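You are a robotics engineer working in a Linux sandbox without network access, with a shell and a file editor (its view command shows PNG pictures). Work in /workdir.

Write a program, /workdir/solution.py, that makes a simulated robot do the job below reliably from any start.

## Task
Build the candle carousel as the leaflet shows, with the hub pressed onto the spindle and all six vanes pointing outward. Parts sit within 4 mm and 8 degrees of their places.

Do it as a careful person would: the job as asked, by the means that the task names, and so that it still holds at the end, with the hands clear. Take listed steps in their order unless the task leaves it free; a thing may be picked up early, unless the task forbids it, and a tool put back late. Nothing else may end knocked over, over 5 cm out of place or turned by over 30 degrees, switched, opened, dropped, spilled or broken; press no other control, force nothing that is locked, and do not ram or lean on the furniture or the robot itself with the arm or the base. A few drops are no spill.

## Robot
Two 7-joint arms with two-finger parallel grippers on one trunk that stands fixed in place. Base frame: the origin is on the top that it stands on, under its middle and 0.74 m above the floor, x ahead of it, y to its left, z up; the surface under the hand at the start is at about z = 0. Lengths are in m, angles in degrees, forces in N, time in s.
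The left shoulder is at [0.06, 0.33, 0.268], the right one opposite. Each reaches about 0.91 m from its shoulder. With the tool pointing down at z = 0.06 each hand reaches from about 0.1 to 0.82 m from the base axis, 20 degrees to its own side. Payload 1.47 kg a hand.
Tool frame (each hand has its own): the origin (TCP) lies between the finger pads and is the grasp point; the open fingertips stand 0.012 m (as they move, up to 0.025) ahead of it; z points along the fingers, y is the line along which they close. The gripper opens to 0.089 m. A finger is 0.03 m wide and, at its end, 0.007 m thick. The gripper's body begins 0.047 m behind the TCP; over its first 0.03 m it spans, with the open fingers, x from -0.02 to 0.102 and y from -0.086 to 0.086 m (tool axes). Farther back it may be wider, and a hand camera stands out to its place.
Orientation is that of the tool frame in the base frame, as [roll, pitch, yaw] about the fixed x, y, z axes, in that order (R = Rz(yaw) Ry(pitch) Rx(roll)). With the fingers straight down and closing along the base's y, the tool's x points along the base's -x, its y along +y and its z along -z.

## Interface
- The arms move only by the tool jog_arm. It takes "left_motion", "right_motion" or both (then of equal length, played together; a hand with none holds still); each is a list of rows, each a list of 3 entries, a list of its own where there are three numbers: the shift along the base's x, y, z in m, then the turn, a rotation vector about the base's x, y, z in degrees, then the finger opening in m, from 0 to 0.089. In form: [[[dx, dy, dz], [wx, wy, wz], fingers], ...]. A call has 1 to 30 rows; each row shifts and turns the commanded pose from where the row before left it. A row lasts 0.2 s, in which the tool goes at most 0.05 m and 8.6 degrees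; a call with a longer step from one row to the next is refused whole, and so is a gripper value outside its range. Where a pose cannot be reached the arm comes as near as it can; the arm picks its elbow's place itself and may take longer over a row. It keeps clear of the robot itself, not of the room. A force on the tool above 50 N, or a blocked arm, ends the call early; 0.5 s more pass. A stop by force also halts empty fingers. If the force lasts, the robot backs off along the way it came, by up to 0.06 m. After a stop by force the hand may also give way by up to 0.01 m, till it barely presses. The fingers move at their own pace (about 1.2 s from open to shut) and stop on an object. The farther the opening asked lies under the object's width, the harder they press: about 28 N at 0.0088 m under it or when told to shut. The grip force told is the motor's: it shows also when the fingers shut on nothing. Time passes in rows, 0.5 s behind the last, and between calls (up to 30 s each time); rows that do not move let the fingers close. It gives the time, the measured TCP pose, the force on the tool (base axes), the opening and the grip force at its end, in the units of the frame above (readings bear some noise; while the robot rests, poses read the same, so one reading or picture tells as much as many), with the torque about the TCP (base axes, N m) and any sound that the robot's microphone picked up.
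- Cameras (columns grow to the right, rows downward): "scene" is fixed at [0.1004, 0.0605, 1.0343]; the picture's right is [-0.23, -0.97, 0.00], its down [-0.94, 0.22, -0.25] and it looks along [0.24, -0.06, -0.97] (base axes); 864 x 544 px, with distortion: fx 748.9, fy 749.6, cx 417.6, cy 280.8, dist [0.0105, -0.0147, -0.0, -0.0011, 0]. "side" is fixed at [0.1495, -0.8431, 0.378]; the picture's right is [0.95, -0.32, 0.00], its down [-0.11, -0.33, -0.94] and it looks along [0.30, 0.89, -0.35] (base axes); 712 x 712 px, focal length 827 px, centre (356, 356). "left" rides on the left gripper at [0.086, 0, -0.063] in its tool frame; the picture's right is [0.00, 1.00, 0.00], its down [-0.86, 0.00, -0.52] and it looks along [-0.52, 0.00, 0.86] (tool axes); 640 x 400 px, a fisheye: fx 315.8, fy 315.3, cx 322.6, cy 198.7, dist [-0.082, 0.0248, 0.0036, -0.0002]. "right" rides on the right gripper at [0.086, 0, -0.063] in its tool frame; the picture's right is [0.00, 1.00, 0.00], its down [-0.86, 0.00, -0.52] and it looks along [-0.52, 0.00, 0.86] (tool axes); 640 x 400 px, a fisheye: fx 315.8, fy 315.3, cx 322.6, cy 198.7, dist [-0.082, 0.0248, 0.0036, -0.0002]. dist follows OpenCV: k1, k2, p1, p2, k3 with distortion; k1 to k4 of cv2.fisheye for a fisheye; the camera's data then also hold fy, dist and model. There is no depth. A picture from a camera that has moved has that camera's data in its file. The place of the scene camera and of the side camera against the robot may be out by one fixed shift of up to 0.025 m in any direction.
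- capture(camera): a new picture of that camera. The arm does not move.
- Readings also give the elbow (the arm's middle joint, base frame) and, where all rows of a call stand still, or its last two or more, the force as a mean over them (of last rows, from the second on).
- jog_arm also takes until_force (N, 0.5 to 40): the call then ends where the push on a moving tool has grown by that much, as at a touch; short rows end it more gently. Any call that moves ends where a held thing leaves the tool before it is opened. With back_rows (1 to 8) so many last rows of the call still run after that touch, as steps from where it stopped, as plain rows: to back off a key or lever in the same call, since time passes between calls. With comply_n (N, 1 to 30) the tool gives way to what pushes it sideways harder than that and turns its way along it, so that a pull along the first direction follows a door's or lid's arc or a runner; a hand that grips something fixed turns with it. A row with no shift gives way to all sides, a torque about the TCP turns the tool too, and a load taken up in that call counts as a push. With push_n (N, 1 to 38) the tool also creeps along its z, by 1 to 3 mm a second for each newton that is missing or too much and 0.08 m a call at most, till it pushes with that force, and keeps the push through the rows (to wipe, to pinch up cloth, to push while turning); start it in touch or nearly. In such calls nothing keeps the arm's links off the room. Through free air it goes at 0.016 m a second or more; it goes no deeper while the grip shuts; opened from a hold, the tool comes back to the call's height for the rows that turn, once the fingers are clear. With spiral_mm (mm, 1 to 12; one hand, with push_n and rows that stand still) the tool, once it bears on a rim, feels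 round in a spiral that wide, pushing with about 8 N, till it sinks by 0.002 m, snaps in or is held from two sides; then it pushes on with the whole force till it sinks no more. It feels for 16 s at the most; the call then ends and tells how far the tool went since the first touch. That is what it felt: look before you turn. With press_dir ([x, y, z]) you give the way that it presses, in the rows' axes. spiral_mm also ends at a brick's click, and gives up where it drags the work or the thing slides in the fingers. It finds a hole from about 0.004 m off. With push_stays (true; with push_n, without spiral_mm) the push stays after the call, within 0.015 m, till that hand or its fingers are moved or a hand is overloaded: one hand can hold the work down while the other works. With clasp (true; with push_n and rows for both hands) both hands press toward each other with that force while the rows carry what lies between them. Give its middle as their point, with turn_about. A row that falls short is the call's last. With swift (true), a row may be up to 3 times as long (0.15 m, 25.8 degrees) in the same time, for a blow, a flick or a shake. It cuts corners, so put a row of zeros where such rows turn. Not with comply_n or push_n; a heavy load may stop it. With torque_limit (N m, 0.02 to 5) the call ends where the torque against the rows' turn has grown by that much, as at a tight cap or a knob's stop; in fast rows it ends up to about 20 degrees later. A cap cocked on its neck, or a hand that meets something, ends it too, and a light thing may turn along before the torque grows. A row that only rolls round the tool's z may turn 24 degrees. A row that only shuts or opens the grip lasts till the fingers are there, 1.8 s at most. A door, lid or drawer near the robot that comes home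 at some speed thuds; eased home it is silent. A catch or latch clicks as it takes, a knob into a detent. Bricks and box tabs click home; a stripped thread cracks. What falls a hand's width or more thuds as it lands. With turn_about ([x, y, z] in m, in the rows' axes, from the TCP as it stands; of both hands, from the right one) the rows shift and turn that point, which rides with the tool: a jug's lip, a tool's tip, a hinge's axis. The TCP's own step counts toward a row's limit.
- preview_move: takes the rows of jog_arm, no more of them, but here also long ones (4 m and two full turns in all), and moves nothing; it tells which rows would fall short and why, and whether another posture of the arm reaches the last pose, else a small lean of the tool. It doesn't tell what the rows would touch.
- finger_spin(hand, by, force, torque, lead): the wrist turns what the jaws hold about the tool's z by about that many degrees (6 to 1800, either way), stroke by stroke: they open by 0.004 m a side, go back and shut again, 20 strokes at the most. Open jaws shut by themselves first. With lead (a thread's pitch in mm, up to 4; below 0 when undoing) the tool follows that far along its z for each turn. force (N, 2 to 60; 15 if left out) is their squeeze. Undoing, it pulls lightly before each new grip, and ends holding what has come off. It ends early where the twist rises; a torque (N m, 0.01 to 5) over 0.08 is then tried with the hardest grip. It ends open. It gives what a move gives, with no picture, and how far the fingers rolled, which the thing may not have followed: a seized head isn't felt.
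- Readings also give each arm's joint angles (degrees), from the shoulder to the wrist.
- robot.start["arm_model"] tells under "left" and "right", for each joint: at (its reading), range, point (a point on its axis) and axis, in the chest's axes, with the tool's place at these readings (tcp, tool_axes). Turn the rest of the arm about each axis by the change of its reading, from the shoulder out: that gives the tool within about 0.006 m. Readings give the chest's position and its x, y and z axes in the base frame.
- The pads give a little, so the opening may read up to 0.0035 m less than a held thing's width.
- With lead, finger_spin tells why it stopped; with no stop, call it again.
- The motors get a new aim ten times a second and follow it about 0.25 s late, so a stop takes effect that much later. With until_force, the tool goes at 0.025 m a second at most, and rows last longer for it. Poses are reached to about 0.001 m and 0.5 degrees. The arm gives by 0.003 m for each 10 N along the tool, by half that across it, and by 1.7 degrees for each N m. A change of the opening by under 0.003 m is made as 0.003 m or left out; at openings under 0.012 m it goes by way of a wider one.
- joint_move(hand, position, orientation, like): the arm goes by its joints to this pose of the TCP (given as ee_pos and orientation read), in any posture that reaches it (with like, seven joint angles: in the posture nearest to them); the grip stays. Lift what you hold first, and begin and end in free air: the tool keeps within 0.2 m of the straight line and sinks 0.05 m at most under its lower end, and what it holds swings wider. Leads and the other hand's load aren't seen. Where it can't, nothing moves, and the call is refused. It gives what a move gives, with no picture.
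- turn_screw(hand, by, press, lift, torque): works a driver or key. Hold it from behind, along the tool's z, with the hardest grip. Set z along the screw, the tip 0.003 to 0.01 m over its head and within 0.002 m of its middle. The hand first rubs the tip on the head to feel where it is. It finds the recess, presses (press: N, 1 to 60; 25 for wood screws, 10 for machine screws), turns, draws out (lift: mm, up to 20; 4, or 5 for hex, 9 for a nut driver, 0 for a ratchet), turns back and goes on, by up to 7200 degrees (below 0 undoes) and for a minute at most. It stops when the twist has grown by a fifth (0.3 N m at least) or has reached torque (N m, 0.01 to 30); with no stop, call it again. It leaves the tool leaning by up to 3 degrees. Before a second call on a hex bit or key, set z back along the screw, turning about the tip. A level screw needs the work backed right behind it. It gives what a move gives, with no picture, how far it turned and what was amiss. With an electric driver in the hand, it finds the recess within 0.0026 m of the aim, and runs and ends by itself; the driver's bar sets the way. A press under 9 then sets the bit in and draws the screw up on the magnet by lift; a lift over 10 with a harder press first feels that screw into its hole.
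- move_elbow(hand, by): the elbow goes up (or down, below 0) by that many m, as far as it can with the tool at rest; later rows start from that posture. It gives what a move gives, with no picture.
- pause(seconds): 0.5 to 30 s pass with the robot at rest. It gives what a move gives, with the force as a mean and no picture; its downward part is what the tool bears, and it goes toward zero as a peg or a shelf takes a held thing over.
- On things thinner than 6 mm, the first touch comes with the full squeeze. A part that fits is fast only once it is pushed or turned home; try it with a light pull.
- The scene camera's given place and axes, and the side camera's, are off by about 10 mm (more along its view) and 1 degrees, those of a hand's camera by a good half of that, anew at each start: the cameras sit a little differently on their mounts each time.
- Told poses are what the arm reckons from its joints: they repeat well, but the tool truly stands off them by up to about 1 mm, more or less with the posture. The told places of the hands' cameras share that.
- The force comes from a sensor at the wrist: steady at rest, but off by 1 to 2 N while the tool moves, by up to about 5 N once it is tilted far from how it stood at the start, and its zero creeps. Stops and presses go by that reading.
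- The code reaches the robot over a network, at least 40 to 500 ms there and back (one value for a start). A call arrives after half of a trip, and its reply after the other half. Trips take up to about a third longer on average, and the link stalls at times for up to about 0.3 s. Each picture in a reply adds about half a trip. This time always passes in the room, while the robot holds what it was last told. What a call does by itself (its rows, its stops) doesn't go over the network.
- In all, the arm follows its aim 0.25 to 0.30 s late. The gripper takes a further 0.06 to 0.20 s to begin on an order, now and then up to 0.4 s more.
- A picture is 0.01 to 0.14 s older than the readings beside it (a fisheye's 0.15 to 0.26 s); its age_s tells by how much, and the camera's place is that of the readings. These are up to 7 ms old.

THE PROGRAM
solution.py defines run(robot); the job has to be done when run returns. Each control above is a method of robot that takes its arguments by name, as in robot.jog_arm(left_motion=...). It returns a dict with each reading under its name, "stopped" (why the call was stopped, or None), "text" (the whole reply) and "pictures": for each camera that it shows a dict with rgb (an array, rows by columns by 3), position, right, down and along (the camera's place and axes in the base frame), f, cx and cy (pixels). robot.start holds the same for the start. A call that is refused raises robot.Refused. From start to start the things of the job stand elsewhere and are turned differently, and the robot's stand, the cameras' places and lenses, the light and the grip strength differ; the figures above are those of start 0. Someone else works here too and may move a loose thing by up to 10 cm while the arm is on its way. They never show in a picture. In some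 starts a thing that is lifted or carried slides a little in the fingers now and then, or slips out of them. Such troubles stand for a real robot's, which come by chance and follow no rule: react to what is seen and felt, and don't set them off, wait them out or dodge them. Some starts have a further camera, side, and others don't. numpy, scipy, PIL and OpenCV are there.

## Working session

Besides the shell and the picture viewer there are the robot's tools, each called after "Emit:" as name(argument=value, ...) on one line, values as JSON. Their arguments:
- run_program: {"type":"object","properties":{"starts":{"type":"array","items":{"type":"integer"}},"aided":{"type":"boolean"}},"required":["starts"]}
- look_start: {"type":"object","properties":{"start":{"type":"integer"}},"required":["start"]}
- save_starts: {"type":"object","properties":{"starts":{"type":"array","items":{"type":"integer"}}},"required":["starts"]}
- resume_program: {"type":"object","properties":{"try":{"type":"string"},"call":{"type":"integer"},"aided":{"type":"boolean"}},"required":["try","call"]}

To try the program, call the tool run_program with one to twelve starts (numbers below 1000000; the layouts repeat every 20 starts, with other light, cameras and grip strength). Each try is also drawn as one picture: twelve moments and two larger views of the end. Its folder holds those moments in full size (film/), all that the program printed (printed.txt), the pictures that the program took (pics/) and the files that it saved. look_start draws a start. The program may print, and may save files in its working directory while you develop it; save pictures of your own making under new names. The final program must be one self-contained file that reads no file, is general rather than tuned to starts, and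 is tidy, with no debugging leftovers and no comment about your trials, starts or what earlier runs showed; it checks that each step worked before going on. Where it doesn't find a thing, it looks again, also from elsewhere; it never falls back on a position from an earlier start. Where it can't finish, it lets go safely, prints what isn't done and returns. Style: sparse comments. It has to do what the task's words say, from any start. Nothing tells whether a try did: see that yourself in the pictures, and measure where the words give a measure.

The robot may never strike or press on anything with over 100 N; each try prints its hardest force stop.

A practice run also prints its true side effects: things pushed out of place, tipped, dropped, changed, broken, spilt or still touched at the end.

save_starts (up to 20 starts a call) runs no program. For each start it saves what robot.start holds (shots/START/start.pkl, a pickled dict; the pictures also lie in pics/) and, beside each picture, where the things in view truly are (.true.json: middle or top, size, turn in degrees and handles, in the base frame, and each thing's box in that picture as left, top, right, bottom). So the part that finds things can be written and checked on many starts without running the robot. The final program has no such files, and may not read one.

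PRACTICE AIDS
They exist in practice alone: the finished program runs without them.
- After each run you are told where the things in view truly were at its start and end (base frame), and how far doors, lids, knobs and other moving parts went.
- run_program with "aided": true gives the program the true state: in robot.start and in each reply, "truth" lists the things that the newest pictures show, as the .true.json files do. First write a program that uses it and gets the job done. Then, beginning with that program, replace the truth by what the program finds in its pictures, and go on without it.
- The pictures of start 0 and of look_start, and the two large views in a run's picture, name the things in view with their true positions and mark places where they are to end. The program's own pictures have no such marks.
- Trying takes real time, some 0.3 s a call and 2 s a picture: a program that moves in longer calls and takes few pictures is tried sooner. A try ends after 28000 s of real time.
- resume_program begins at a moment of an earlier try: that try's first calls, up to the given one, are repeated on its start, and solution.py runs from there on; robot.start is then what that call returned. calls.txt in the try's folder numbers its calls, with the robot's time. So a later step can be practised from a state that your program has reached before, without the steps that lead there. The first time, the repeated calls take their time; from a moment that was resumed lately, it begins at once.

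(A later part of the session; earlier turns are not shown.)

```bash
cd /workdir; cat src/b_parts.py; sed -n 1,75p src/e_world.py
```

```text
# ---------------------------------------------------------------- the hand and the parts

DOWN = np.diag([-1.0, 1.0, -1.0])
MOUNT = frame([0.0863, 0, -0.0631], turn(Y * -31.13) @ turn(Z * 90))


def fingertip(gap):
    """How far the fingertips stand ahead of the TCP at an opening, both in mm."""
    return np.sqrt(51 ** 2 - (gap / 2 - 10.5) ** 2) - 27.7


def finger_outline(gap):
    tip, rows = fingertip(gap), []
    for s in (-1, 1):
        y = s * (gap / 2 + 0.2)
        rows += [line((-15, y, tip - 22), (-15, y, tip - 3), (0, -s, 0), DARK, 10),
                 line((-12, y, tip + 0.3), (12, y, tip + 0.3), (0, -s, 1), DARK, 10),
                 line((15, y + s * 3, tip - 0.15), (15, y + s * 6, tip - 0.15), Z, DARK, 4),
                 line((15, y + s * 7.1, tip - 9), (15, y + s * 7.1, tip - 1), Y * s, DARK, 6)]
    return np.vstack(rows)


def finger_solids(gap):
    tip, solids = fingertip(gap), []
    for s in (-1, 1):
        for width, inner, outer, end in ((15.5, -0.6, 8.5, tip + 1.5), (12, 0, 17, tip - 6),
                                         (19, 1, 26, -14), (19, 1, 50, -28)):
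            low, high = sorted([s * (gap / 2 + inner), s * (gap / 2 + outer)])
            solids.append(block((-width, low, -80), (width, high, end)))
    return solids


def hand_boxes(gap):
    """Low and high corners of the boxes that hold the fingers, gripper, camera and wrist."""
    tip, h = fingertip(gap) + 1, gap / 2
    return np.array([[(-15, -h - 7, -22), (15, h + 7, tip)], [(-10, -h - 15, -22), (10, h + 15, tip - 8)],
                     [(-18, -h - 32, -40), (18, h + 32, -18)], [(-22, -h - 46, -77), (22, h + 46, -40)],
                     [(-48, -58, -130), (48, 58, -77)], [(60, -20, -90), (104, 20, -45)],
                     [(30, -12, -135), (90, 12, -70)], [(-62, -62, -310), (62, 62, -130)]]) * MM


def hold(at, tilt=0.0, yaw=0.0):
    """A tool pose in a part's frame: the camera is on the part's -x side at yaw 0, and tilt lowers it."""
    return frame(np.array(at) * MM, turn(Z * yaw) @ turn(Y * -tilt) @ DOWN)


def slanted(z, tilt, depth):
    """A tilted hold in which the pads' leading corner reaches past the part's z axis by a depth."""
    s, c = np.sin(np.radians(tilt)), np.cos(np.radians(tilt))
    return hold((depth - 23 * s - 15 * abs(c), 0, z + 23 * c - 15 * s * np.clip(3 * c, -1, 1)), tilt)


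def pinching(at, closing, toward, depth, tilts=(90,)):
    """Tool poses that close along one direction on a point, and come at it about along another."""
    place = frame(np.array(at) * MM, np.column_stack([toward, closing, np.cross(toward, closing)]))
    return [place @ slanted(0, tilt, depth) @ spin(a) for tilt in tilts for a in (0, 180)]


def lying(z, pitch=90.0):
    return frame(Z * z * MM, turn(Y * pitch))


class Kind:
    """What is known of a kind of part.

    rests, marks: how it stands at first, and the probes that find it there.
    rack, bed: the height of what it stands in, and how far that reaches behind it, ahead of it and to its sides.
    falls, flips, trail: the same for a fallen part, with its look-alike turns; the first fall suits a hold.
    holds, slants: tool poses for mounting it; pinches: more of them, only for laying it out anew.
    proof: the share of its outline that pictures from all round have to show for it to count as seated;
    latitude: how many mm higher and degrees more turned than its seat it may then be seen.
    """
    rack, plugs, slants, proof, latitude = 0, [], [], 0.43, (3, 7)
    slides = [(0.6, 0.4, -9, 0.02), (3, 5, -30, 0.09)]


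class Base(Kind):
    name, turns, cell = 'base', range(0, 180, 3), 3
    rests = [frame()]
    spread = (4, 4, 0.5, 0.1, 0.1, 3)
    cups = [level(a)[:2] * 82 for a in (45, 135, 225, 315)]
    edges = np.vstack([ring(102, 22, WALNUT, count=60), ring(8.1, 32.5, BRASS)]
                      + [ring(5.1, 22, DARK, (x, 0), 16) for x in (-62, 62)]
                      + [ring(r, z, BRASS, c) for c in cups for r, z in ((17.05, 25.6), (10.1, 40.1))])
    solids = [post((0, 102), (22, 102))] + [post((22, 10.1), (40, 10.1), c) for c in cups]
    room = np.vstack([balls(circle(90, 11, count=30), 12), balls(circle(62, 11, count=20), 11)]
                     + [balls([[*c, 28]], 15) for c in cups])
    marks = np.vstack([probes(circle(13, 26, c, 6), circle(23, 22, c, 6), yellow=2) for c in cups]
                      + [probes(circle(5, 32, count=4), circle(16, 22, count=4), yellow=2)]
                      + [probes([x, 0, 22], circle(10, 22, (x, 0), 4), bright=-2) for x in (-62, 62)])

    @staticmethod
    def outline(eye):
        return Base.edges


class Pillar(Kind):
    name, turns, cell = 'pillar', [0], 2
    notch, depth, slack, squeeze = 15, 15, 5, 0
    rests, rack, bed = [frame(Z * 5 * MM)], 20, (32, 32, 18)
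    spread = (4, 4, 0.4, 0.2, 0.2, 0)
    width, opening, symmetry = 18, 38, 15
    holds, slants = [hold((0, 0, 157))], [slanted(147, tilt, 6) for tilt in (45, 60, 30)]
    pinches = [T for z in (88, 48, 128, 15, 160) for T in pinching(Z * z, Y, X, 5, (90, 70, 110))]
    shaft = [(41, 7.0), (52, 7.6), (68, 8.4), (85, 7.9), (100, 7.4), (116, 6.95), (130, 6.8)]
    solids = [post((0, 4.6), (15, 4.6)), post((15, 9), (35, 9)), post((35, 6.8), (137, 6.8)),
              post((137, 9), (160, 9)), post((160, 3.8), (174, 3.4))]
    room = balls([[0, 0, z] for z in range(6, 172, 11)], 9)
    marks = stem_probes(range(35, 166, 13), 17, yellow=6)
    falls, flips = [lying(9), lying(28)], [frame(), about((0, 0, 88), Y * 180)]
    trail = np.vstack([side_probes([Z * z for z in range(8, 175, 16)], 16, bright=1.5, yellow=3),
                       probes([Z * 10, Z * 20, Z * 155, Z * 167], [Z * -10, Z * -16, Z * 193, Z * 187], bright=1.5, yellow=3)])

    @staticmethod
    def outline(eye):
        return np.vstack([flanks(eye, [(2, 4.6), (13, 4.6)], PALE, 3), arc(eye, 4, 0, 1, PALE, 4),
                          flanks(eye, [(16, 9), (34, 9)], PALE), flanks(eye, Pillar.shaft, PALE, 8),
                          flanks(eye, [(138, 9), (159, 9)], PALE, 3),
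                          flanks(eye, [(161, 3.95), (171, 3.95), (177, 2.3)], PALE, 3),
                          arc(eye, 9, 15, 1, PALE), arc(eye, 9, 160, -1, PALE, 10), arc(eye, 9, 160, 1, EITHER),
                          arc(eye, 2.3, 177.3, -1, PALE, 4)])


class Taper(Kind):
    name, turns, cell = 'taper', [0], 2
    notch, depth, slack, squeeze = 15, 18, 2, 9
    rests, rack, bed = [frame(Z * 4 * MM)], 20, (34, 34, 18)
    spread = (4, 4, 0.4, 0.3, 0.3, 0)
    width, opening, symmetry, latitude = 14, 32, 15, (6, 7)
    holds, slants = [hold((0, 0, 67), tilt) for tilt in (10, 20, 30)], [slanted(57, tilt, 4.5) for tilt in (45, 30)]
    pinches = [T for z in (36, 18, 54, -4, 76) for T in pinching(Z * z, Y, X, 4, (90, 70, 110))]
    solids = [post((0, 6.8), (68, 6.8)), post((68, 6.8), (79, 2.5))]
    slides = Kind.slides[:1]
    room = balls([[0, 0, z] for z in range(6, 82, 9)], 7)
    marks = stem_probes(range(30, 75, 8), 14, yellow=1.5)
    falls, flips = [lying(7), lying(28)], [frame(), about((0, 0, 38), Y * 180)]
    trail = np.vstack([side_probes([Z * z for z in range(6, 72, 9)], 13, yellow=1.5),
                       probes([Z * 5, Z * 9, Z * 66, Z * 70], [Z * -7, Z * -11, Z * 91, Z * 87], yellow=1.5)])

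    @staticmethod
    def outline(eye):
        return np.vstack([flanks(eye, [(2, 6.75), (14, 6.95), (66, 6.95), (75, 5.6), (79.5, 2.4)], WAX, 3.5),
                          arc(eye, 6.4, 0.9, 1, WAX, 10), arc(eye, 2, 79.9, -1, WAX, 4)])


class Spindle(Kind):
    name, turns, cell = 'spindle', [0], 2
    notch, depth, slack, squeeze = 15, 26.5, 5, 0
    rests, rack, bed = [frame(Z * 4 * MM)], 30, (22, 22, 22)
    spread = (4, 4, 0.4, 0.3, 0.3, 0)
    width, opening, symmetry = 5, 30, 15
    holds, slants = [hold((0, 0, 196))], [slanted(z, tilt, 8) for z, tilt in ((155, 45), (155, 36), (172, 36), (168, 45))]
    pinches = [spin(roll) @ T for z, tilts in ((152, (90, 70)), (180, (90, 60)), (6, (90, 110, 130)))
               for T in pinching(Z * z, Y, X, 5, tilts) for roll in (0, -30, 30)]
    solids = [post((29, 44), (35, 44)), post((108, 7.7), (132, 7.7)), post((35, 2.5), (219, 2.5))]
    room = np.vstack([balls(circle(36, 34, count=14), 9), balls(circle(27, 58, count=8), 14),
                      balls(circle(27, 82, count=8), 10), balls([[0, 0, z] for z in (112, 128)], 9),
                      balls([[0, 0, z] for z in (3, 15, *range(140, 220, 7))], 4)])
    marks = np.vstack([probes(circle(40, 35, count=16), circle(50, 35, count=16), bright=2, yellow=2),
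                       stem_probes((112, 120, 128), 15, yellow=-1.5)])
    falls, flips = [lying(51, 103), lying(50, 95), lying(25, 55)], [frame()]
    trail = np.vstack([side_probes([Z * z for z in (112, 117, 123, 128)], 15, yellow=-1.5),
                       side_probes([Z * z for z in (8, 145, 165, 185, 205)], 9, bright=2),
                       probes([[0, y, 32] for y in (-40, -33, 33, 40)], [[0, y, 32] for y in (-52, -58, 58, 52)],
                              bright=1.5, yellow=3)])

    @staticmethod
    def outline(eye):
        return np.vstack([arc(eye, 44.7, 30.5, 1, BRIGHT, 20, 80), arc(eye, 44.7, 34, -1, BRIGHT, 20, 80),
                          flanks(eye, [(110, 8), (130, 8)], RED, 2),
                          arc(eye, 7, 108, 1, RED), arc(eye, 7, 132, -1, RED),
                          flanks(eye, [(3, 2.4), (19, 2.4)], EITHER, 4), flanks(eye, [(138, 2.4), (218, 2.4)], EITHER, 4),
                          arc(eye, 2, 219.5, -1, EITHER, 3)])


class Bridge(Kind):
    name, turns, cell = 'bridge', range(0, 180, 3), 2
    notch, depth, slack, squeeze = 180, 60, 5, 0
    rests = [frame()]
    spread = (4, 4, 0.4, 0.2, 0.2, 4)
    width, opening, symmetry = 22, 44, 180
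    holds = [hold((-32, 0, 26))]
    pinches = [T for x in (0, -35, 35, -66, 66) for closing, toward in ((Y, -Z), (Z, Y), (Z, -Y))
               for T in pinching((x, 0, 6), closing, toward, 3, (90, 70, 110))]
    edges = np.vstack([ring(4, 12, DARK, (x, 0), 20) for x in (-62, 62)] + [ring(2.5, 12, DARK, count=16)]
                      + [line((-74, 11 * s, 12), (74, 11 * s, 12), Y * s, WALNUT, 20) for s in (-1, 1)]
                      + [line((76 * s, -9, 12), (76 * s, 9, 12), X * s, WALNUT, 4) for s in (-1, 1)])
    solids = [block((-76, -11, 0), (76, 11, 12))]
    plugs = [post((9, 5.5), (14, 5.5), (x, 0)) for x in (-62, 0, 62)]
    room = balls([[x, y, 6] for x in range(-70, 71, 10) for y in (-5, 5)], 7)
    marks = np.vstack([probes([x, 0, 12], [[x - 9, 0, 12], [x + 9, 0, 12], [x, 7, 12], [x, -7, 12]], bright=-2.5)
                       for x in (-62, 0, 62)]
                      + [probes([x, 5 * s, 12], [x, 20 * s, 6], yellow=-7)
                         for x in (-70, -45, -20, 20, 45, 70) for s in (-1, 1)])
    falls, flips = [frame(Z * z * MM) for z in (0, 12, 24, 175)], [frame(), about((0, 0, 6), X * 90)]
    trail = np.vstack([marks, probes([[x, 0, 12] for x in (-70, -66, 66, 70)], [[x, 0, 6] for x in (-86, -92, 92, 86)], yellow=-7)])

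    @staticmethod
    def outline(eye):
        return Bridge.edges if unit(eye)[2] > 0.45 else box_outline(eye, (-76, -11, 0), (76, 11, 12), WALNUT, 5)


class Hub(Kind):
    name, turns, cell = 'hub', range(0, 60, 6), 2
    notch, depth, slack, squeeze = 60, 23, 5, 0
    rests = [frame()]
    spread = (4, 4, 0.4, 0.2, 0.2, 6)
    width, opening, symmetry = 56, 80, 60
    top, socket = 24, 19
    holds = [hold((0, 0, 24), tilt, yaw) for tilt in (0, 15) for yaw in (0, 20, 40)]
    pinches = [T for a in range(0, 180, 15) for b in range(0, 360, 20)
               for T in pinching(Z * 12, level(a), turn(level(a) * b) @ Z, 10)]
    edges = np.vstack([ring(28.05, 24, BRIGHT, count=48)]
                      + [line(c + 3.7 * u - 2.6 * v, c + 3.7 * u + 2.6 * v, u, DARK, 3)
                         for a in range(0, 360, 60) for c in [level(a) * 19 + Z * 23.3]
                         for b in range(a, a + 360, 90) for u, v in [(level(b), level(b + 90))]])
    solids = [post((0, 28), (23.2, 28)), post((24, 8.5), (33, 8.5)), post((33, 8.5), (41, 4))]
    room = np.vstack([balls(circle(17, 12, count=10), 13), balls([[0, 0, 32]], 9)])
    marks = np.vstack([probes(circle(19, 23, count=6), circle(19, 24, count=12)[1::2], bright=-1.5),
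                       probes(circle(19, 23, count=6), circle(26, 24, count=6), bright=-1.5),
                       probes(circle(24, 24, count=12)[1::2], circle(44, 12, count=12)[1::2], bright=2.5),
                       probes([0, 0, 30], circle(19, 24, count=12)[1::4], yellow=3)])
    falls = [frame(Z * z * MM) for z in (0, 14, 30)]
    flips = [about((0, 0, 12), level(a) * b) @ spin(a) for a in range(0, 360, 30) for b in (10, 90, 146)]
    trail = probes(circle(9, 12, count=10), circle(40, 12, count=10), bright=2)

    @staticmethod
    def outline(eye):
        if unit(eye)[2] > 0.6:
            return Hub.edges
        return np.vstack([arc(eye, 28, 0, 1, LIGHT_WOOD, 20, 85), arc(eye, 28, 24, -1, LIGHT_WOOD, 20, 85),
                          flanks(eye, [(1, 28), (23, 28)], LIGHT_WOOD, 3),
                          flanks(eye, [(25, 8.5), (33, 8.3), (40, 4.5)], WAX, 3)])


class Vane(Kind):
    """Its frame lies on the peg's axis under the stem, with x toward the blade's tip."""
    name, turns, cell = 'vane', range(0, 360, 5), 3
    notch, depth, slack, squeeze = 360, 15, 5, 0
    rests, rack, bed = [frame(Z * 28 * MM, turn(Y * 2.5))], 28, (15, 33, 27)
    spread = (4, 4, 1, 1.5, 1.5, 4)
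    width, opening, symmetry, proof, latitude = 10, 23, 360, 0.33, (9, 10)
    holds = [hold((18.5, 0, 25.9)), hold((21, 0, 27.5), -10), hold((24.3, 0, 28.5), -20)]
    pinches = (pinching((0, 0, -7), X, Z, 4.5, range(30, 151, 15))
               + [T for a in range(0, 360, 90)
                  for T in pinching((21, 0, 5.5), turn(X * a) @ Y, turn(X * a) @ Z, 2, (90, 75, 105))])
    blade = frame(Z * 5.5 * MM, turn(X * 25))
    flare = np.array([[-0.225, s * 0.975, 0, -1 * MM] for s in (-1, 1)])
    solids = [block((-4.5, -5, 0), (41.5, 5, 11))] + placed([np.vstack([block((37, -21, -1), (95, 21, 1)), flare])], blade)
    slides = [(0.6, 0.4, -9, 0.02), (0.7, 4, -0.1, 0.05)]
    room = np.vstack([balls([[x, 0, 5.5] for x in range(0, 42, 8)], 6), balls([[0, 0, -4], [0, 0, -11]], 4.5),
                      balls(apply(blade, np.array([[48, 0, 0], [62, 7, 0], [62, -7, 0], [76, 11, 0], [76, -11, 0],
                                                   [88, 14, 0], [88, 0, 0], [88, -14, 0]]) * MM) / MM, 8)])
    marks = np.vstack([probes([x, 0, 11], [[x, -15, 9], [x, 15, 9]], bright=2) for x in (0, 10, 20, 30)]
                      + [probes([0, 0, 11], [-15, 0, 9], bright=2)]
                      + [probes([x, s * (w - 5), 5.5 + s * 0.45 * (w - 5)], [x, s * (w + 7), 5.5 + s * 0.45 * w], bright=1.6)
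                         for x, w in ((50, 11.5), (65, 14.5), (78, 17), (88, 19)) for s in (-1, 1)]
                      + [probes([91, y, 5.5 + 0.45 * y], [102, y, 5.5 + 0.45 * y], bright=1.6) for y in (-10, 0, 10)])
    falls = [frame(Z * 14 * MM, turn(Y * 11) @ turn(X * -25))] + [frame(Z * z * MM) for z in (3, 190, 230)]
    flips = [about((0, 0, 5.5), X * a) for a in range(0, 360, 36)]
    trail = np.vstack([side_probes([[x, 0, 5.5] for x in (0, 10, 20, 30)], 14, bright=2.2),
                       side_probes([[x, 0, 5.5] for x in (50, 62, 74, 86)], 27, bright=1.8),
                       probes([[x, 0, 5.5] for x in (0, 4, 84, 90)], [[x, 0, 5.5] for x in (-12, -16, 108, 104)], bright=2)])

    @staticmethod
    def outline(eye):
        e, across, up = eye / MM, Vane.blade[:3, 1], Vane.blade[:3, 2]
        over, stem = np.copysign(1, (e - Z * 5.5) @ up), box_outline(eye, (-4.5, -5.05, 0), (41.5, 5.05, 11), LIGHT_WOOD, 3.5)
        rows = [stem[stem[:, 0] < 35 * MM], box_outline(eye, (-3.5, -3.55, -14.1), (3.5, 3.55, -2), BIRCH, 2)]
        for s in (-1, 1):
            face = Z * 5.5 + up * over * (-0.9 if s * e @ across > 16 else 0.9)
            rows.append(line(face + X * 39 + across * s * 10.1, face + X * 89 + across * s * 21.6, across * s, LIGHT_WOOD, 14))
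        face, z = Z * 5.5 + up * over * (-0.9 if e[0] > 96 else 0.9), 11 * (e[2] > 5.5)
        rows += [line(face + X * 96.1 - across * 17, face + X * 96.1 + across * 17, X, LIGHT_WOOD, 10),
                 line((41.5, -4, z), (41.5, 4, z), X, EITHER, 5)]
        if e[0] < -4.5:
            rows.append(line((-4.5, -4, z), (-4.5, 4, z), -X, EITHER, 5))
        return np.vstack(rows)


# ---------------------------------------------------------------- what is on the table

TABLE, WIDE = ((0.04, -0.46), (0.53, 0.46)), ((0.03, -0.6), (0.62, 0.6))
# The trunk with its foot, the arms' columns and the far side of the table, where the leaflet stands.
KEEP_OUT = np.vstack([balls([[0, 0, z] for z in range(0, 700, 30)], 32),
                      balls([[x, y, z] for x, y in ((0, -15), (0, 15), (35, 0)) for z in (15, 55, 95)], 42),
                      balls([[60, y, z] for z in range(0, 330, 50) for y in (-330, 330)], 75),
                      balls([[585 + z / 2, y, z] for z in range(0, 250, 40) for y in range(-560, 561, 56)], 45)])


class Thing:
    """A part, at a pose in the frame of the part that carries it or else in the base frame."""

    def __init__(self, kind):
        self.kind, self.local, self.rest = kind, frame(), frame()
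        self.seat, self.lost, self.fallen = None, True, False

    @property
    def support(self):
        return self.seat and self.seat.support

    @property
    def known(self):
        return not self.lost and (not self.support or self.support.known)

    def lay(self, pose, seat=None, fallen=False):
        """Notes that the part rests at this pose, loose or on a seat."""
        self.seat, self.lost, self.fallen = seat, False, fallen
        self.put(pose)
        self.rest = self.local

    def lose(self):
        self.lay(self.pose)
        self.lost = True

    @property
    def pose(self):
        return self.support.pose @ self.local if self.support else self.local

    def put(self, pose):
        self.local = inverse(self.support.pose) @ pose if self.support else pose

    def settled(self):
        """The pose at which the part would rest in its present place."""
        axes = turn(swing(self.local[:3, :3] @ self.rest[2, :3], Z)) @ self.local[:3, :3]
        local = frame([*self.local[:2, 3], self.rest[2, 3]], axes)
        return self.support.pose @ local if self.support else local

    def room(self, pose=None):
        T = self.pose if pose is None else pose
        return np.column_stack([apply(T, self.kind.room[:, :3]), self.kind.room[:, 3]])


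def middle(kind, pose):
    return apply(pose, kind.trail[:, :3].mean(axis=0))


def bottom(kind, pose):
    return float((apply(pose, kind.room[:, :3])[:, 2] - kind.room[:, 3]).min())


def gap_between(a, b):
    """The least distance between two sets of balls."""
    return float((np.linalg.norm(a[:, None, :3] - b[None, :, :3], axis=2) - a[:, 3:] - b[:, 3]).min())


def overlap(eye, a, b):
    """The share of the balls a that another ball lies before or behind, seen from the eye."""
    (ua, ra), (ub, rb) = ((unit(s[:, :3] - eye), s[:, 3] / np.linalg.norm(s[:, :3] - eye, axis=1)) for s in (a, b))
    return float(np.mean((np.linalg.norm(ua[:, None] - ub, axis=2) < ra[:, None] + rb).any(axis=1)))


def clearance(tool, boxes, obstacles):
```

```bash
cd /workdir; sed -n 75,110p src/e_world.py; cat src/d_arm.py; cat dev/shim.py; cat tr.sh
```

```text
def clearance(tool, boxes, obstacles):
    """The least distance of the hand's boxes from a set of balls."""
    points = apply(inverse(tool), obstacles[:, :3])
    outside = np.maximum(boxes[:, None, 0] - points, points - boxes[:, None, 1]).clip(0)
    return float((np.linalg.norm(outside, axis=2) - obstacles[:, 3]).min())


def headroom(tool, boxes, obstacles):
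    """The least clearance of the hand as it comes straight down from above everything to 6 cm over a pose."""
    lowered = np.vstack([obstacles - [0, 0, h, 0] for h in np.arange(0.06, 0.27, 0.025)])
    return clearance(tool, boxes, lowered[lowered[:, 2] > tool[2, 3] - 0.05])


def lowest(tool, boxes):
    """The height of the lowest corner of the hand's boxes."""
    return float((boxes * tool[2, :3]).min(axis=1).sum(axis=1).min() + tool[2, 3])


def set_down(kind, pinch):
    """The tool pose that lays a pinched part at the origin, turned as nearly as the table allows to its first
    fall, and by how many degrees it stays short of that."""
    fall = kind.falls[0]
    tilt, yaw = split(fall @ pinch)
    for share in np.linspace(1, 0, 26):
        tool = tool_at(np.zeros(3), yaw, share * tilt)
        pose = tool @ inverse(pinch)
        part, hand = bottom(kind, pose), lowest(tool, hand_boxes(kind.opening))
        if part < hand + 7 * MM:
            break
    return frame([*-middle(kind, pose)[:2], 1.5 * MM - min(part, hand)]) @ tool, np.linalg.norm(swing(pose[2, :3], fall[2, :3]))


def match(kind, pose, shots, spread, others=(), reaches=(6, 4, 2.5, 2)):
    """Fits a standing part near a pose; the others' solids may hide it."""
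    back = inverse(pose)
    fit = Fit([(shot, lambda x, shot=shot: shot.view @ shifted(pose, x), kind.outline,


# ---------------------------------------------------------------- the arms

class Trouble(Exception):
    """A move or a step did not go as planned."""


class NoWay(Trouble):
    """A move was not begun, as the arm cannot make it."""


def split(T):
    """A tool's turn as its lean from straight down (a rotation vector) and its yaw."""
    tilt = swing(-Z, T[:3, 2])
    return tilt, heading(turn(-tilt) @ -T[:3, 0])


def tool_at(position, yaw, tilt=(0, 0, 0)):
    return frame(position, turn(tilt) @ turn(Z * yaw) @ DOWN)


def backed(T, distance):
    """A tool pose drawn back as steeply upward as the fingers allow around a part."""
    return frame(unit(Z - T[2, 1] * T[:3, 1]) * distance) @ T


def viewpoint(target, distance, yaw, slope):
    """The tool pose whose camera looks at a target along a heading, sloping so far from straight down."""
    axes = turn(Z * yaw) @ turn(Y * (22 - slope)) @ DOWN
    return frame(target - distance * turn(Z * yaw) @ turn(Y * -slope) @ -Z - axes @ MOUNT[:3, 3], axes)


class Arm:
    def __init__(self, robot, side):
        self.robot, self.side, self.sign = robot, side, 1 if side == 'left' else -1
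        self.shoulder = np.array([0.06, 0.33 * self.sign, 0.268])
        self.home = tool_at([0.39, 0.48 * self.sign, 0.36], 130 * self.sign)
        self.told_mount, self.fix, self.slack, self.calibrated = MOUNT, frame(), np.zeros(6), False
        self.load, self.grip, self.taken, self.heard = None, None, None, ''
        self.read(robot.start)
        self.opening, self.aim = min(self.gap, 89), self.reading

    def read(self, reply):
        axes = Rotation.from_euler('xyz', reply[self.side + '_orientation'], degrees=True).as_matrix()
        self.reading = frame(reply[self.side + '_ee_pos'], axes)
        self.gap = reply[self.side + '_finger_gap'] / MM
        self.force = np.array(reply[self.side + '_wrist_force'])
        self.joints = reply[self.side + '_joint angles']
        self.heard += str(reply.get('heard') or '')

    @property
    def pose(self):
        return shifted(self.reading, self.slack)

    def look(self):
        shot = Shot(self.robot.capture(camera=self.side)['pictures'][self.side], self.reading, self.gap)
        shot.correct(self.told_mount, self.fix)
        self.slack = offset(self.reading, shot.tool)
        return shot

    def wrist(self, T):
        return apply(T, Z * -0.247) - self.shoulder

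    def links(self, T):
        """Balls about the wrist joint, which swings with the elbow beside the tool's axis, and about the lower forearm."""
        ahead = unit(self.wrist(T) * [1, 1, 0])
        beside = 76 * unit(np.cross(np.cross(Z, ahead), T[:3, 2]))
        points = [turn(T[:3, 2] * a) @ beside for a in (0, -55, 55)] + [beside + (Z - ahead) * step for step in (50, 100)]
        return balls(points + (self.shoulder + self.wrist(T)) / MM, 65)

    def room(self, T, boxes, obstacles):
        """How near the hand and the forearm come to the obstacles. The arm itself keeps its links off the robot."""
        return min(clearance(T, boxes, obstacles), gap_between(self.links(T), obstacles[obstacles[:, 0] > 0.1]))

    def leeway(self, T, boxes, obstacles):
        """The least room at a pose and on the last of the way down to it."""
        return min(self.room(T, boxes, obstacles), *(clearance(raised(T, h), boxes, obstacles) for h in (0.02, 0.04)))

    def twist(self, T):
        """About how far the last joint is wound, from 0 to 360 degrees."""
        return self.sign * (split(T)[1] - heading(self.wrist(T))) % 360

    def stretch(self, point):
        """How far a point lies off the handiest distance from the shoulder."""
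        return abs(np.linalg.norm(point - self.shoulder) - 0.45)

    def strain(self, T):
        """Zero for an easy pose, one at the edge of the arm's reach."""
        wrist = self.wrist(T)
        reach, wound = np.linalg.norm(wrist), abs(self.twist(T) - 180)
        return max(0, (0.30 - reach) / 0.07, (reach - 0.58) / 0.08, (0.05 - wrist[0]) / 0.07, (wound - 120) / 46)

    def between(self, A, B, step=0.04):
        """Poses from A to B, with the hand turning the way that its last joint allows."""
        (tilt_a, yaw_a), (tilt_b, yaw_b) = split(A), split(B)
        yaw = wrap(yaw_b - yaw_a)
        if abs(yaw) > 25:
            yaw = self.sign * (self.twist(B) - self.twist(A)) + wrap(heading(self.wrist(B)) - heading(self.wrist(A)))
        roll = abs(yaw) + abs(np.radians(np.cross(tilt_a, tilt_b)[2])) / 2
        count = int(np.ceil(max(apart(A, B) / step, np.hypot(roll, np.linalg.norm(tilt_b - tilt_a)) / 8, 1)))
        return [tool_at(A[:3, 3] + s * (B[:3, 3] - A[:3, 3]), yaw_a + s * yaw, tilt_a + s * (tilt_b - tilt_a))
                for s in np.arange(1, count + 1) / count]

    def path(self, keys):
        return [T for A, B in zip(keys, keys[1:]) if np.abs(offset(A, B)).max() > 0.1 for T in self.between(A, B) + [B]]

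    def rows(self, poses):
        goals = [shifted(T, -self.slack) for T in poses]
        return [[(B[:3, 3] - A[:3, 3]).tolist(), turn_of(B[:3, :3] @ A[:3, :3].T).tolist(), float(self.opening * MM)]
                for A, B in zip([self.aim] + goals, goals)]

    def reaches(self, keys):
        """Whether the arm could go on from its present posture through these poses."""
        poses = self.path(keys) or keys
        rows = self.rows(poses[::-int(np.ceil(len(poses) / 30))][::-1])
        return 'fall short' not in self.robot.preview_move(**{self.side + '_motion': rows})['text']

    def play(self, poses, **options):
        """Goes through the poses; true if a force that was asked for ended the move."""
        rows = self.rows(poses)
        for first in range(0, len(rows), 30):
            reply = self.robot.jog_arm(**{self.side + '_motion': rows[first:first + 30]}, **options)
            self.read(reply)
            goal = shifted(poses[:first + 30][-1], -self.slack)
            miss = offset(goal, self.reading)
            if reply['stopped'] or 'out of reach' in reply['text'] and np.abs(miss).max() > 2:
                self.aim = self.reading
                if 'as much as was asked' in (reply['stopped'] or ''):
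                    return True
                raise Trouble(reply['stopped'] or f'the {self.side} arm fell short')
        # The arm rests a little off its aim each time, so only part of a small miss is corrected.
        share = 0 if options or np.linalg.norm(self.force) > 2.5 else 0.4 if np.abs(miss).max() < 1.8 else 1
        self.aim = shifted(goal, share * miss)
        return False

    @property
    def aimed(self):
        return shifted(self.aim, self.slack)

    def go(self, goal, step=0.04):
        self.play(self.between(self.aimed, goal, step) + [goal])

    def feel(self, goal, force, step=1.5 * MM):
        return self.play(self.between(self.aimed, goal, step), until_force=force)

    def rise(self, height):
        """Goes straight up as far as it can; true if that takes it well over the carousel's height."""
        with contextlib.suppress(Trouble):
            self.go(raised(self.aimed, height - self.aimed[2, 3]), 0.02)
        return self.pose[2, 3] > 0.35

    def open(self, opening):
        self.opening = opening
        self.play([self.aimed])

    def wait(self, seconds):
        self.read(self.robot.pause(seconds=seconds))

    def grips(self, kind):
        return max(0.35 * kind.width, kind.squeeze + 0.7) < self.gap < kind.width + 1.5

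    def contorted(self):
        """Whether the shoulder or the wrist has wandered far toward its stop."""
        return max(abs(self.joints[2]), abs(self.joints[4])) > 75

    def ease(self):
        if abs(self.joints[2]) > 35:
            self.read(self.robot.move_elbow(hand=self.side, by=0.3))
        if self.contorted():
            with contextlib.suppress(self.robot.Refused):
                self.unwind()

    def unwind(self):
        """Goes home by the joints, high over everything, and ends in an easy posture."""
        over = raised(self.home, 0.1)
        if not self.rise(over[2, 3]):
            raise Trouble(f'the {self.side} arm cannot rise')
        angles = Rotation.from_matrix(over[:3, :3]).as_euler('xyz', degrees=True)
        self.read(self.robot.joint_move(hand=self.side, position=over[:3, 3].tolist(), orientation=angles.tolist(),
                                        like=[-20, -22, 0, 117, 0, 85, -72]))
        self.aim = self.reading
        self.go(self.home)


# ================= development only =================
import os, pickle, time, traceback
np.set_printoptions(precision=2, suppress=True, linewidth=220)
_S = dict(n=0, pic=0, fit=0, t=0.0, log=[], truth={})


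def _p(T):
    return f'{T[:3, 3] / MM} yaw {heading(T[:3, 0]):.1f} lean {swing(Z, T[:3, 2] * np.sign(T[2, 2]))[:2]}'


class Logged:
    def __init__(self, robot):
        self.robot, self.start, self.Refused = robot, robot.start, robot.Refused
        Logged.last = self
        _S['log'].append(('start', {}, self.strip(robot.start)))

    def strip(self, r):
        for t in r.get('truth') or []:
            _S['truth'].setdefault(t['name'], {})
        if r.get('truth'):
            _S['last_truth'] = r['truth']
        r = dict(r)
        r['pictures'] = {k: dict(v, rgb=cv2.imencode('.png', v['rgb'], [cv2.IMWRITE_PNG_COMPRESSION, 1])[1]) for k, v in (r.get('pictures') or {}).items()}
        return r

    def __getattr__(self, name):
        def call(**kw):
            r = getattr(self.robot, name)(**kw)
            _S['n'] += 1
            _S['log'].append((name, kw, self.strip(r)))
            side = 'left' if 'left_motion' in kw or kw.get('hand') == 'left' else 'right'
            if name == 'capture':
                _S['pic'] += 1
                print(f"  #{_S['n']} capture {kw['camera']}")
            elif name == 'pause':
                pass
            elif name == 'preview_move':
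                'fall short' in r['text'] and print(f"  #{_S['n']} preview {r['text'][:200]}")
            else:
                rows = kw.get(side + '_motion', [])
                opts = {k: v for k, v in kw.items() if 'motion' not in k}
                extra = [l for l in r['text'].split('\n') if not l.startswith(('left_', 'right_', 'time', 'chest')) and 'joints allow' not in l]
                print(f"  #{_S['n']} t{r['time']:.0f} {name[:3]} {side[0]} {len(rows)}r {opts or ''} p{np.array(r[side + '_ee_pos']) / MM} o{np.array(r[side + '_orientation'])}"
                      f" F{np.array(r[side + '_wrist_force'])} gap {r[side + '_finger_gap'] / MM:.1f}/{r[side + '_grasp_force']:.0f} q{np.round(r[side + '_joint angles']).astype(int)} e{r[side + '_elbow'][2]:.2f} {' '.join(extra)[:400]}")
            return r
        return call


def overlay(fit, tag):
    ims = []
    for (shot, place, shape, solids), (pts, found, normal, trust) in zip(fit.views, fit.marks):
        if not len(pts):
            continue
        at = shot.project(apply(place(fit.x), pts))
        lo = np.clip(at.min(0) - 25, 0, None).astype(int); hi = np.minimum(at.max(0) + 25, [640, 400]).astype(int)
        k = min(6.0, 640 / max(hi[0] - lo[0], 1), 560 / max(hi[1] - lo[1], 1))
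        im = cv2.resize(np.clip(shot.rgb[lo[1]:hi[1], lo[0]:hi[0]] * 1.25, 0, 255).astype(np.uint8), None, fx=k, fy=k, interpolation=cv2.INTER_CUBIC)
        miss = np.sum((at - found) * normal, axis=1)
        for a, m, t in zip(at, miss, trust):
            c = (0, 255, 0) if abs(m) < 1 and t > 0.3 else (255, 0, 0) if t > 0.3 else (60, 120, 255)
            cv2.circle(im, tuple(np.round(((a - lo + 0.5) * k - 0.5) * 16).astype(int)), 22, c, -1, cv2.LINE_AA, 4)
        ims.append(im)
    if ims:
        h = max(i.shape[0] for i in ims)
        im = np.hstack([np.pad(i, ((0, h - i.shape[0]), (0, 4), (0, 0))) for i in ims[-4:]])
        os.makedirs('fits', exist_ok=True)
        cv2.imwrite(f"fits/{_S['n']:03d}_{tag}.jpg", im[..., ::-1], [cv2.IMWRITE_JPEG_QUALITY, 88])


def dbg(tag, fit=None, *more):
    if isinstance(fit, Fit):
        print(f'    {tag}: score {fit.score:.2f} n {fit.count} x {fit.x}', _p(fit.pose) if hasattr(fit, 'pose') and not tag.startswith(('held', 'slid')) else '', *more)
        overlay(fit, tag.replace(' ', '_'))
    else:
        print('    ' + tag, *[_p(m) if isinstance(m, np.ndarray) and m.shape == (4, 4) else m for m in ((fit,) + more if fit is not None else more)])


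NAMES = dict(base='carousel base', pillar='pillar', taper='beeswax taper', spindle='tree spindle', bridge='top bridge', hub='vane hub', vane='vane')
MIDDLE = dict(base=(0, 0, 20), pillar=(0, 0, 88.5), taper=(0, 0, 40), spindle=(0, 0, 110), bridge=(0, 0, 6), hub=(0, 0, 20.5), vane=(46, 0, 0.4))


def true_error(kind, pose):
    if not _S.get('last_truth'):
        return ''
    c = apply(pose, np.array(MIDDLE[kind.name]) * MM)
    t = min((t for t in _S['last_truth'] if t['name'] == NAMES[kind.name]), key=lambda t: np.linalg.norm(c - t['centre']))
    return f"TRUE{np.round((c - t['centre']) / MM, 1)} yaw {t['yaw']} tilt {t['tilt']}"


def checkpoint(job):
    job.robot.pause(seconds=0.5)
    arms = [{k: v for k, v in a.__dict__.items() if k not in ('robot', 'load')} for a in job.arms]
    things = [dict(t.__dict__, kind=None, seat=job.seats.index(t.seat) if t.seat else None) for t in job.things]
    pickle.dump((things, arms, (job.presses, job.snapped, job.racks)), open(f"state_{_S['n']}.pkl", 'wb'))
    print(f"CHECKPOINT {_S['n']}")


def restore(job, path):
    path = min(path.split(','), key=lambda p: sum(np.abs(np.array(d['joints']) - a.joints).sum() for a, d in zip(job.arms, pickle.load(open(p, 'rb'))[1])))
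    things, arms, more = pickle.load(open(path, 'rb'))
    job.presses, job.snapped, job.racks = more
    for t, d in zip(job.things, things):
        t.__dict__.update(d, kind=t.kind, seat=None if d['seat'] is None else job.seats[d['seat']])
    for a, d in zip(job.arms, arms):
        a.__dict__.update({k: v for k, v in d.items() if k != 'home'})
        a.read(job.robot.start); a.aim = a.reading
    _S['n'] = int(path.split('_')[-1][:-4])


def inject():
    mount, play = Job.mount, Arm.play
    state = {}

    def mounting(job, seats):
        if 'rng' not in state:
            rng = state['rng'] = np.random.default_rng(int(abs(job.robot.start['left_ee_pos'][0]) * 1e5) + len(DROP))
            groups = dict(p=[0, 1], s=[2], b=[3], t=[4, 5, 6, 7], h=[8], v=range(9, 15), x=[0, 1, 2, 2], y=[3, 8, 8])
            state['chosen'] = {int(rng.choice(groups[c])) for c in DROP}
        k = 15 - len(job.empty())
        state['armed'] = k if k in state['chosen'] else None
        return mount(job, seats)

    def playing(arm, poses, **options):
        if arm.load and state.get('armed') is not None and len(poses) > 6 and not options:
            state['chosen'].discard(state['armed']); state['armed'] = None
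            n = min(int(state['rng'].integers(3, 12)), len(poses) - 1)
            rows = arm.rows(poses[:n + 3])
            arm.opening = arm.load.kind.width + 8
            for row in rows[n:]:
                row[2] = arm.opening * MM
            arm.read(arm.robot.jog_arm(**{arm.side + '_motion': rows})); arm.aim = arm.reading
            raise Trouble('DEV DROP ' + arm.load.kind.name)
        return play(arm, poses, **options)
    Job.mount, Arm.play = mounting, playing


def halt(mishaps):
    if mishaps >= int(STOP or 99):
        raise RuntimeError('dev stop')


_run = run
import builtins
_out = []


def print(*a):
    text = ' '.join(str(x) for x in a)
    _out.append(text)
    if REPLAY or not text.startswith(('  ', 'CHECK')):
        builtins.print(text)


def run(robot):
    t0 = time.time(); c0 = time.process_time()
    DROP and inject()
    try:
        _run(Logged(robot))
    except Exception:
        print(traceback.format_exc().strip().split('\n')[-1]); _out.append(traceback.format_exc())
        if not REPLAY:
            lg = Logged.last
            lg.pause(seconds=1.5); lg.capture(camera='scene'); lg.capture(camera='left'); lg.capture(camera='right')
    finally:
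        if not REPLAY:
            pickle.dump(_S['log'], open('log.pkl', 'wb'))
            open('trace.txt', 'w').write('\n'.join(_out) + '\n')
        print(f"calls {_S['n']} pics {_S['pic']} wall {time.time() - t0:.0f} cpu {time.process_time() - c0:.0f}")
#!/bin/bash
# tr.sh run [pattern]: compact trace
grep -v capture /workdir/runs/$1/trace.txt | sed -E 's/ q\[[^]]*\]//; s/ +/ /g; s/until_force/uf/; s/stopped in row ([0-9]+) \([a-z]+ hand\): the force on the tool changed.*/FELT row \1/; s/\[ /[/g' | grep -E "${2:-.}" | cut -c1-${W:-200}
```

```bash
cd /workdir; ls runs/033_start166 | head -20; W=200 ./tr.sh 033_start166 'lay out|Setback|tracked|plan' | head -40
```

```text
calls.txt
film
film.png
fits
log.pkl
pics
printed.txt
solution.py
state_182.pkl
state_255.pkl
state_345.pkl
state_416.pkl
state_483.pkl
trace.txt
 plan bridge right cost 0.77 [262.16 183.64 26.1 ] yaw -30.9 lean [0.04 0.05] [321.39 14.81 192.12] yaw 80.9 lean [0.03 0.01]
Setback: the bridge is not where it was
 tracked bridge: score 0.74 n 192 x [0.08 -0.07 -0.05 0.06 0.05 -0.04] [318.29 159.78 12.58] yaw -35.5 lean [72.82 -52.02] TRUE[-0.2 -0.1 1.6] yaw -36.0 tilt 90
 plan bridge left cost 173.33 [277.14 157.23 13.15] yaw 144.5 lean [72.82 -52.02] [311.01 -48.52 192.04] yaw -99.2 lean [-0.07 0.05]
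 lay out bridge right cost 2.15 [320.19 151.31 36.31] yaw 144.6 lean [-11.68 -15.5 ] [217.52 182.72 40.77] yaw 80.0 lean [10. 56.72] [206.33 198.88 24.89] yaw -117.1 lean [-5.63 -31.91]
Setback: no hand could bring the bridge to its place as it lay
 tracked bridge: score 0.83 n 215 x [-0.01 -0.02 -0.01 -0. 0.01 0. ] [192.94 206.47 12. ] yaw 60.1 lean [44.78 77.77] TRUE[-0.9 0.5 1. ] yaw -120.0 tilt 90
 plan bridge left cost 186.53 [231.44 221.22 12.01] yaw 60.1 lean [44.78 77.77] [310.87 -48.38 192.06] yaw -99.2 lean [-0.1 0.09]
 lay out bridge right cost 2.17 [183.73 178.66 35.87] yaw 60.2 lean [17.03 -10.1 ] [146.77 -166.12 41.82] yaw -10.0 lean [-60.27 10.63] [161. -194.31 21.07] yaw -27.7 lean [28.36 -5. ]
Setback: no hand could bring the bridge to its place as it lay
 tracked bridge: score 0.62 n 162 x [0.76 -0.35 1.88 1.87 -0.1 -0.28] [150.29 -213.15 12.65] yaw 152.1 lean [-78.94 41.69] TRUE[0.1 -0.8 1.7] yaw 151.0 tilt 90
 plan bridge right cost 198.23 [190.72 -205.11 13.51] yaw -27.9 lean [-78.94 41.69] [320.96 14.7 191.64] yaw 80.8 lean [-0.1 0.02]
 lay out bridge left cost 2.07 [178.03 -221.37 36.94] yaw 152.4 lean [9.52 16.52] [306.77 193.88 41.82] yaw -10.0 lean [-60.27 10.63] [321. 165.69 21.07] yaw -27.7 lean [28.36 -5. ]
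Setback: no hand could bring the bridge to its place as it lay
 tracked bridge: score 0.89 n 209 x [0.02 0. -0.02 0.03 -0.03 0. ] [309.62 148.06 11.58] yaw 151.7 lean [78.85 -42.42] TRUE[-0.5 -0.7 0.5] yaw -29.0 tilt 90
 plan bridge left cost 187.92 [350.12 155.8 11.49] yaw -28.3 lean [78.85 -42.42] [310.87 -48.7 191.82] yaw -99.2 lean [-0.07 0.06]
 lay out bridge left cost 1.98 [307. 156.5 35.25] yaw -28.4 lean [8.99 17.64] [222.72 222.48 40.77] yaw -10.0 lean [56.72 -10. ] [238.88 233.67 24.89] yaw 152.9 lean [-31.91 5.63]
Setback: no hand could bring the bridge to its place as it lay
 tracked bridge: score 0.82 n 212 x [0.01 -0.02 -0.01 0.03 -0.02 -0. ] [237.62 233.17 11.56] yaw 155.2 lean [-81.45 37.64] TRUE[-0.9 -0.4 0.6] yaw -25.0 tilt 90
 plan bridge left cost 175.94 [219.47 270.19 11.65] yaw 155.2 lean [-81.45 37.64] [321.16 14.79 191.94] yaw 80.8 lean [-0.1 0.06]
 lay out bridge left cost 1.86 [294.32 213.44 35.39] yaw -24.7 lean [8.6 17.99] [309.14 261.8 42.89] yaw 140.0 lean [-46.88 39.34] [323.72 204.43 17.04] yaw -57.7 lean [22.06 -18.51]
Setback: no hand could bring the bridge to its place as it lay
 thing, seat, arm, hold, turned = self.plan(seats)
 File "solution.py", line 1469, in plan
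```

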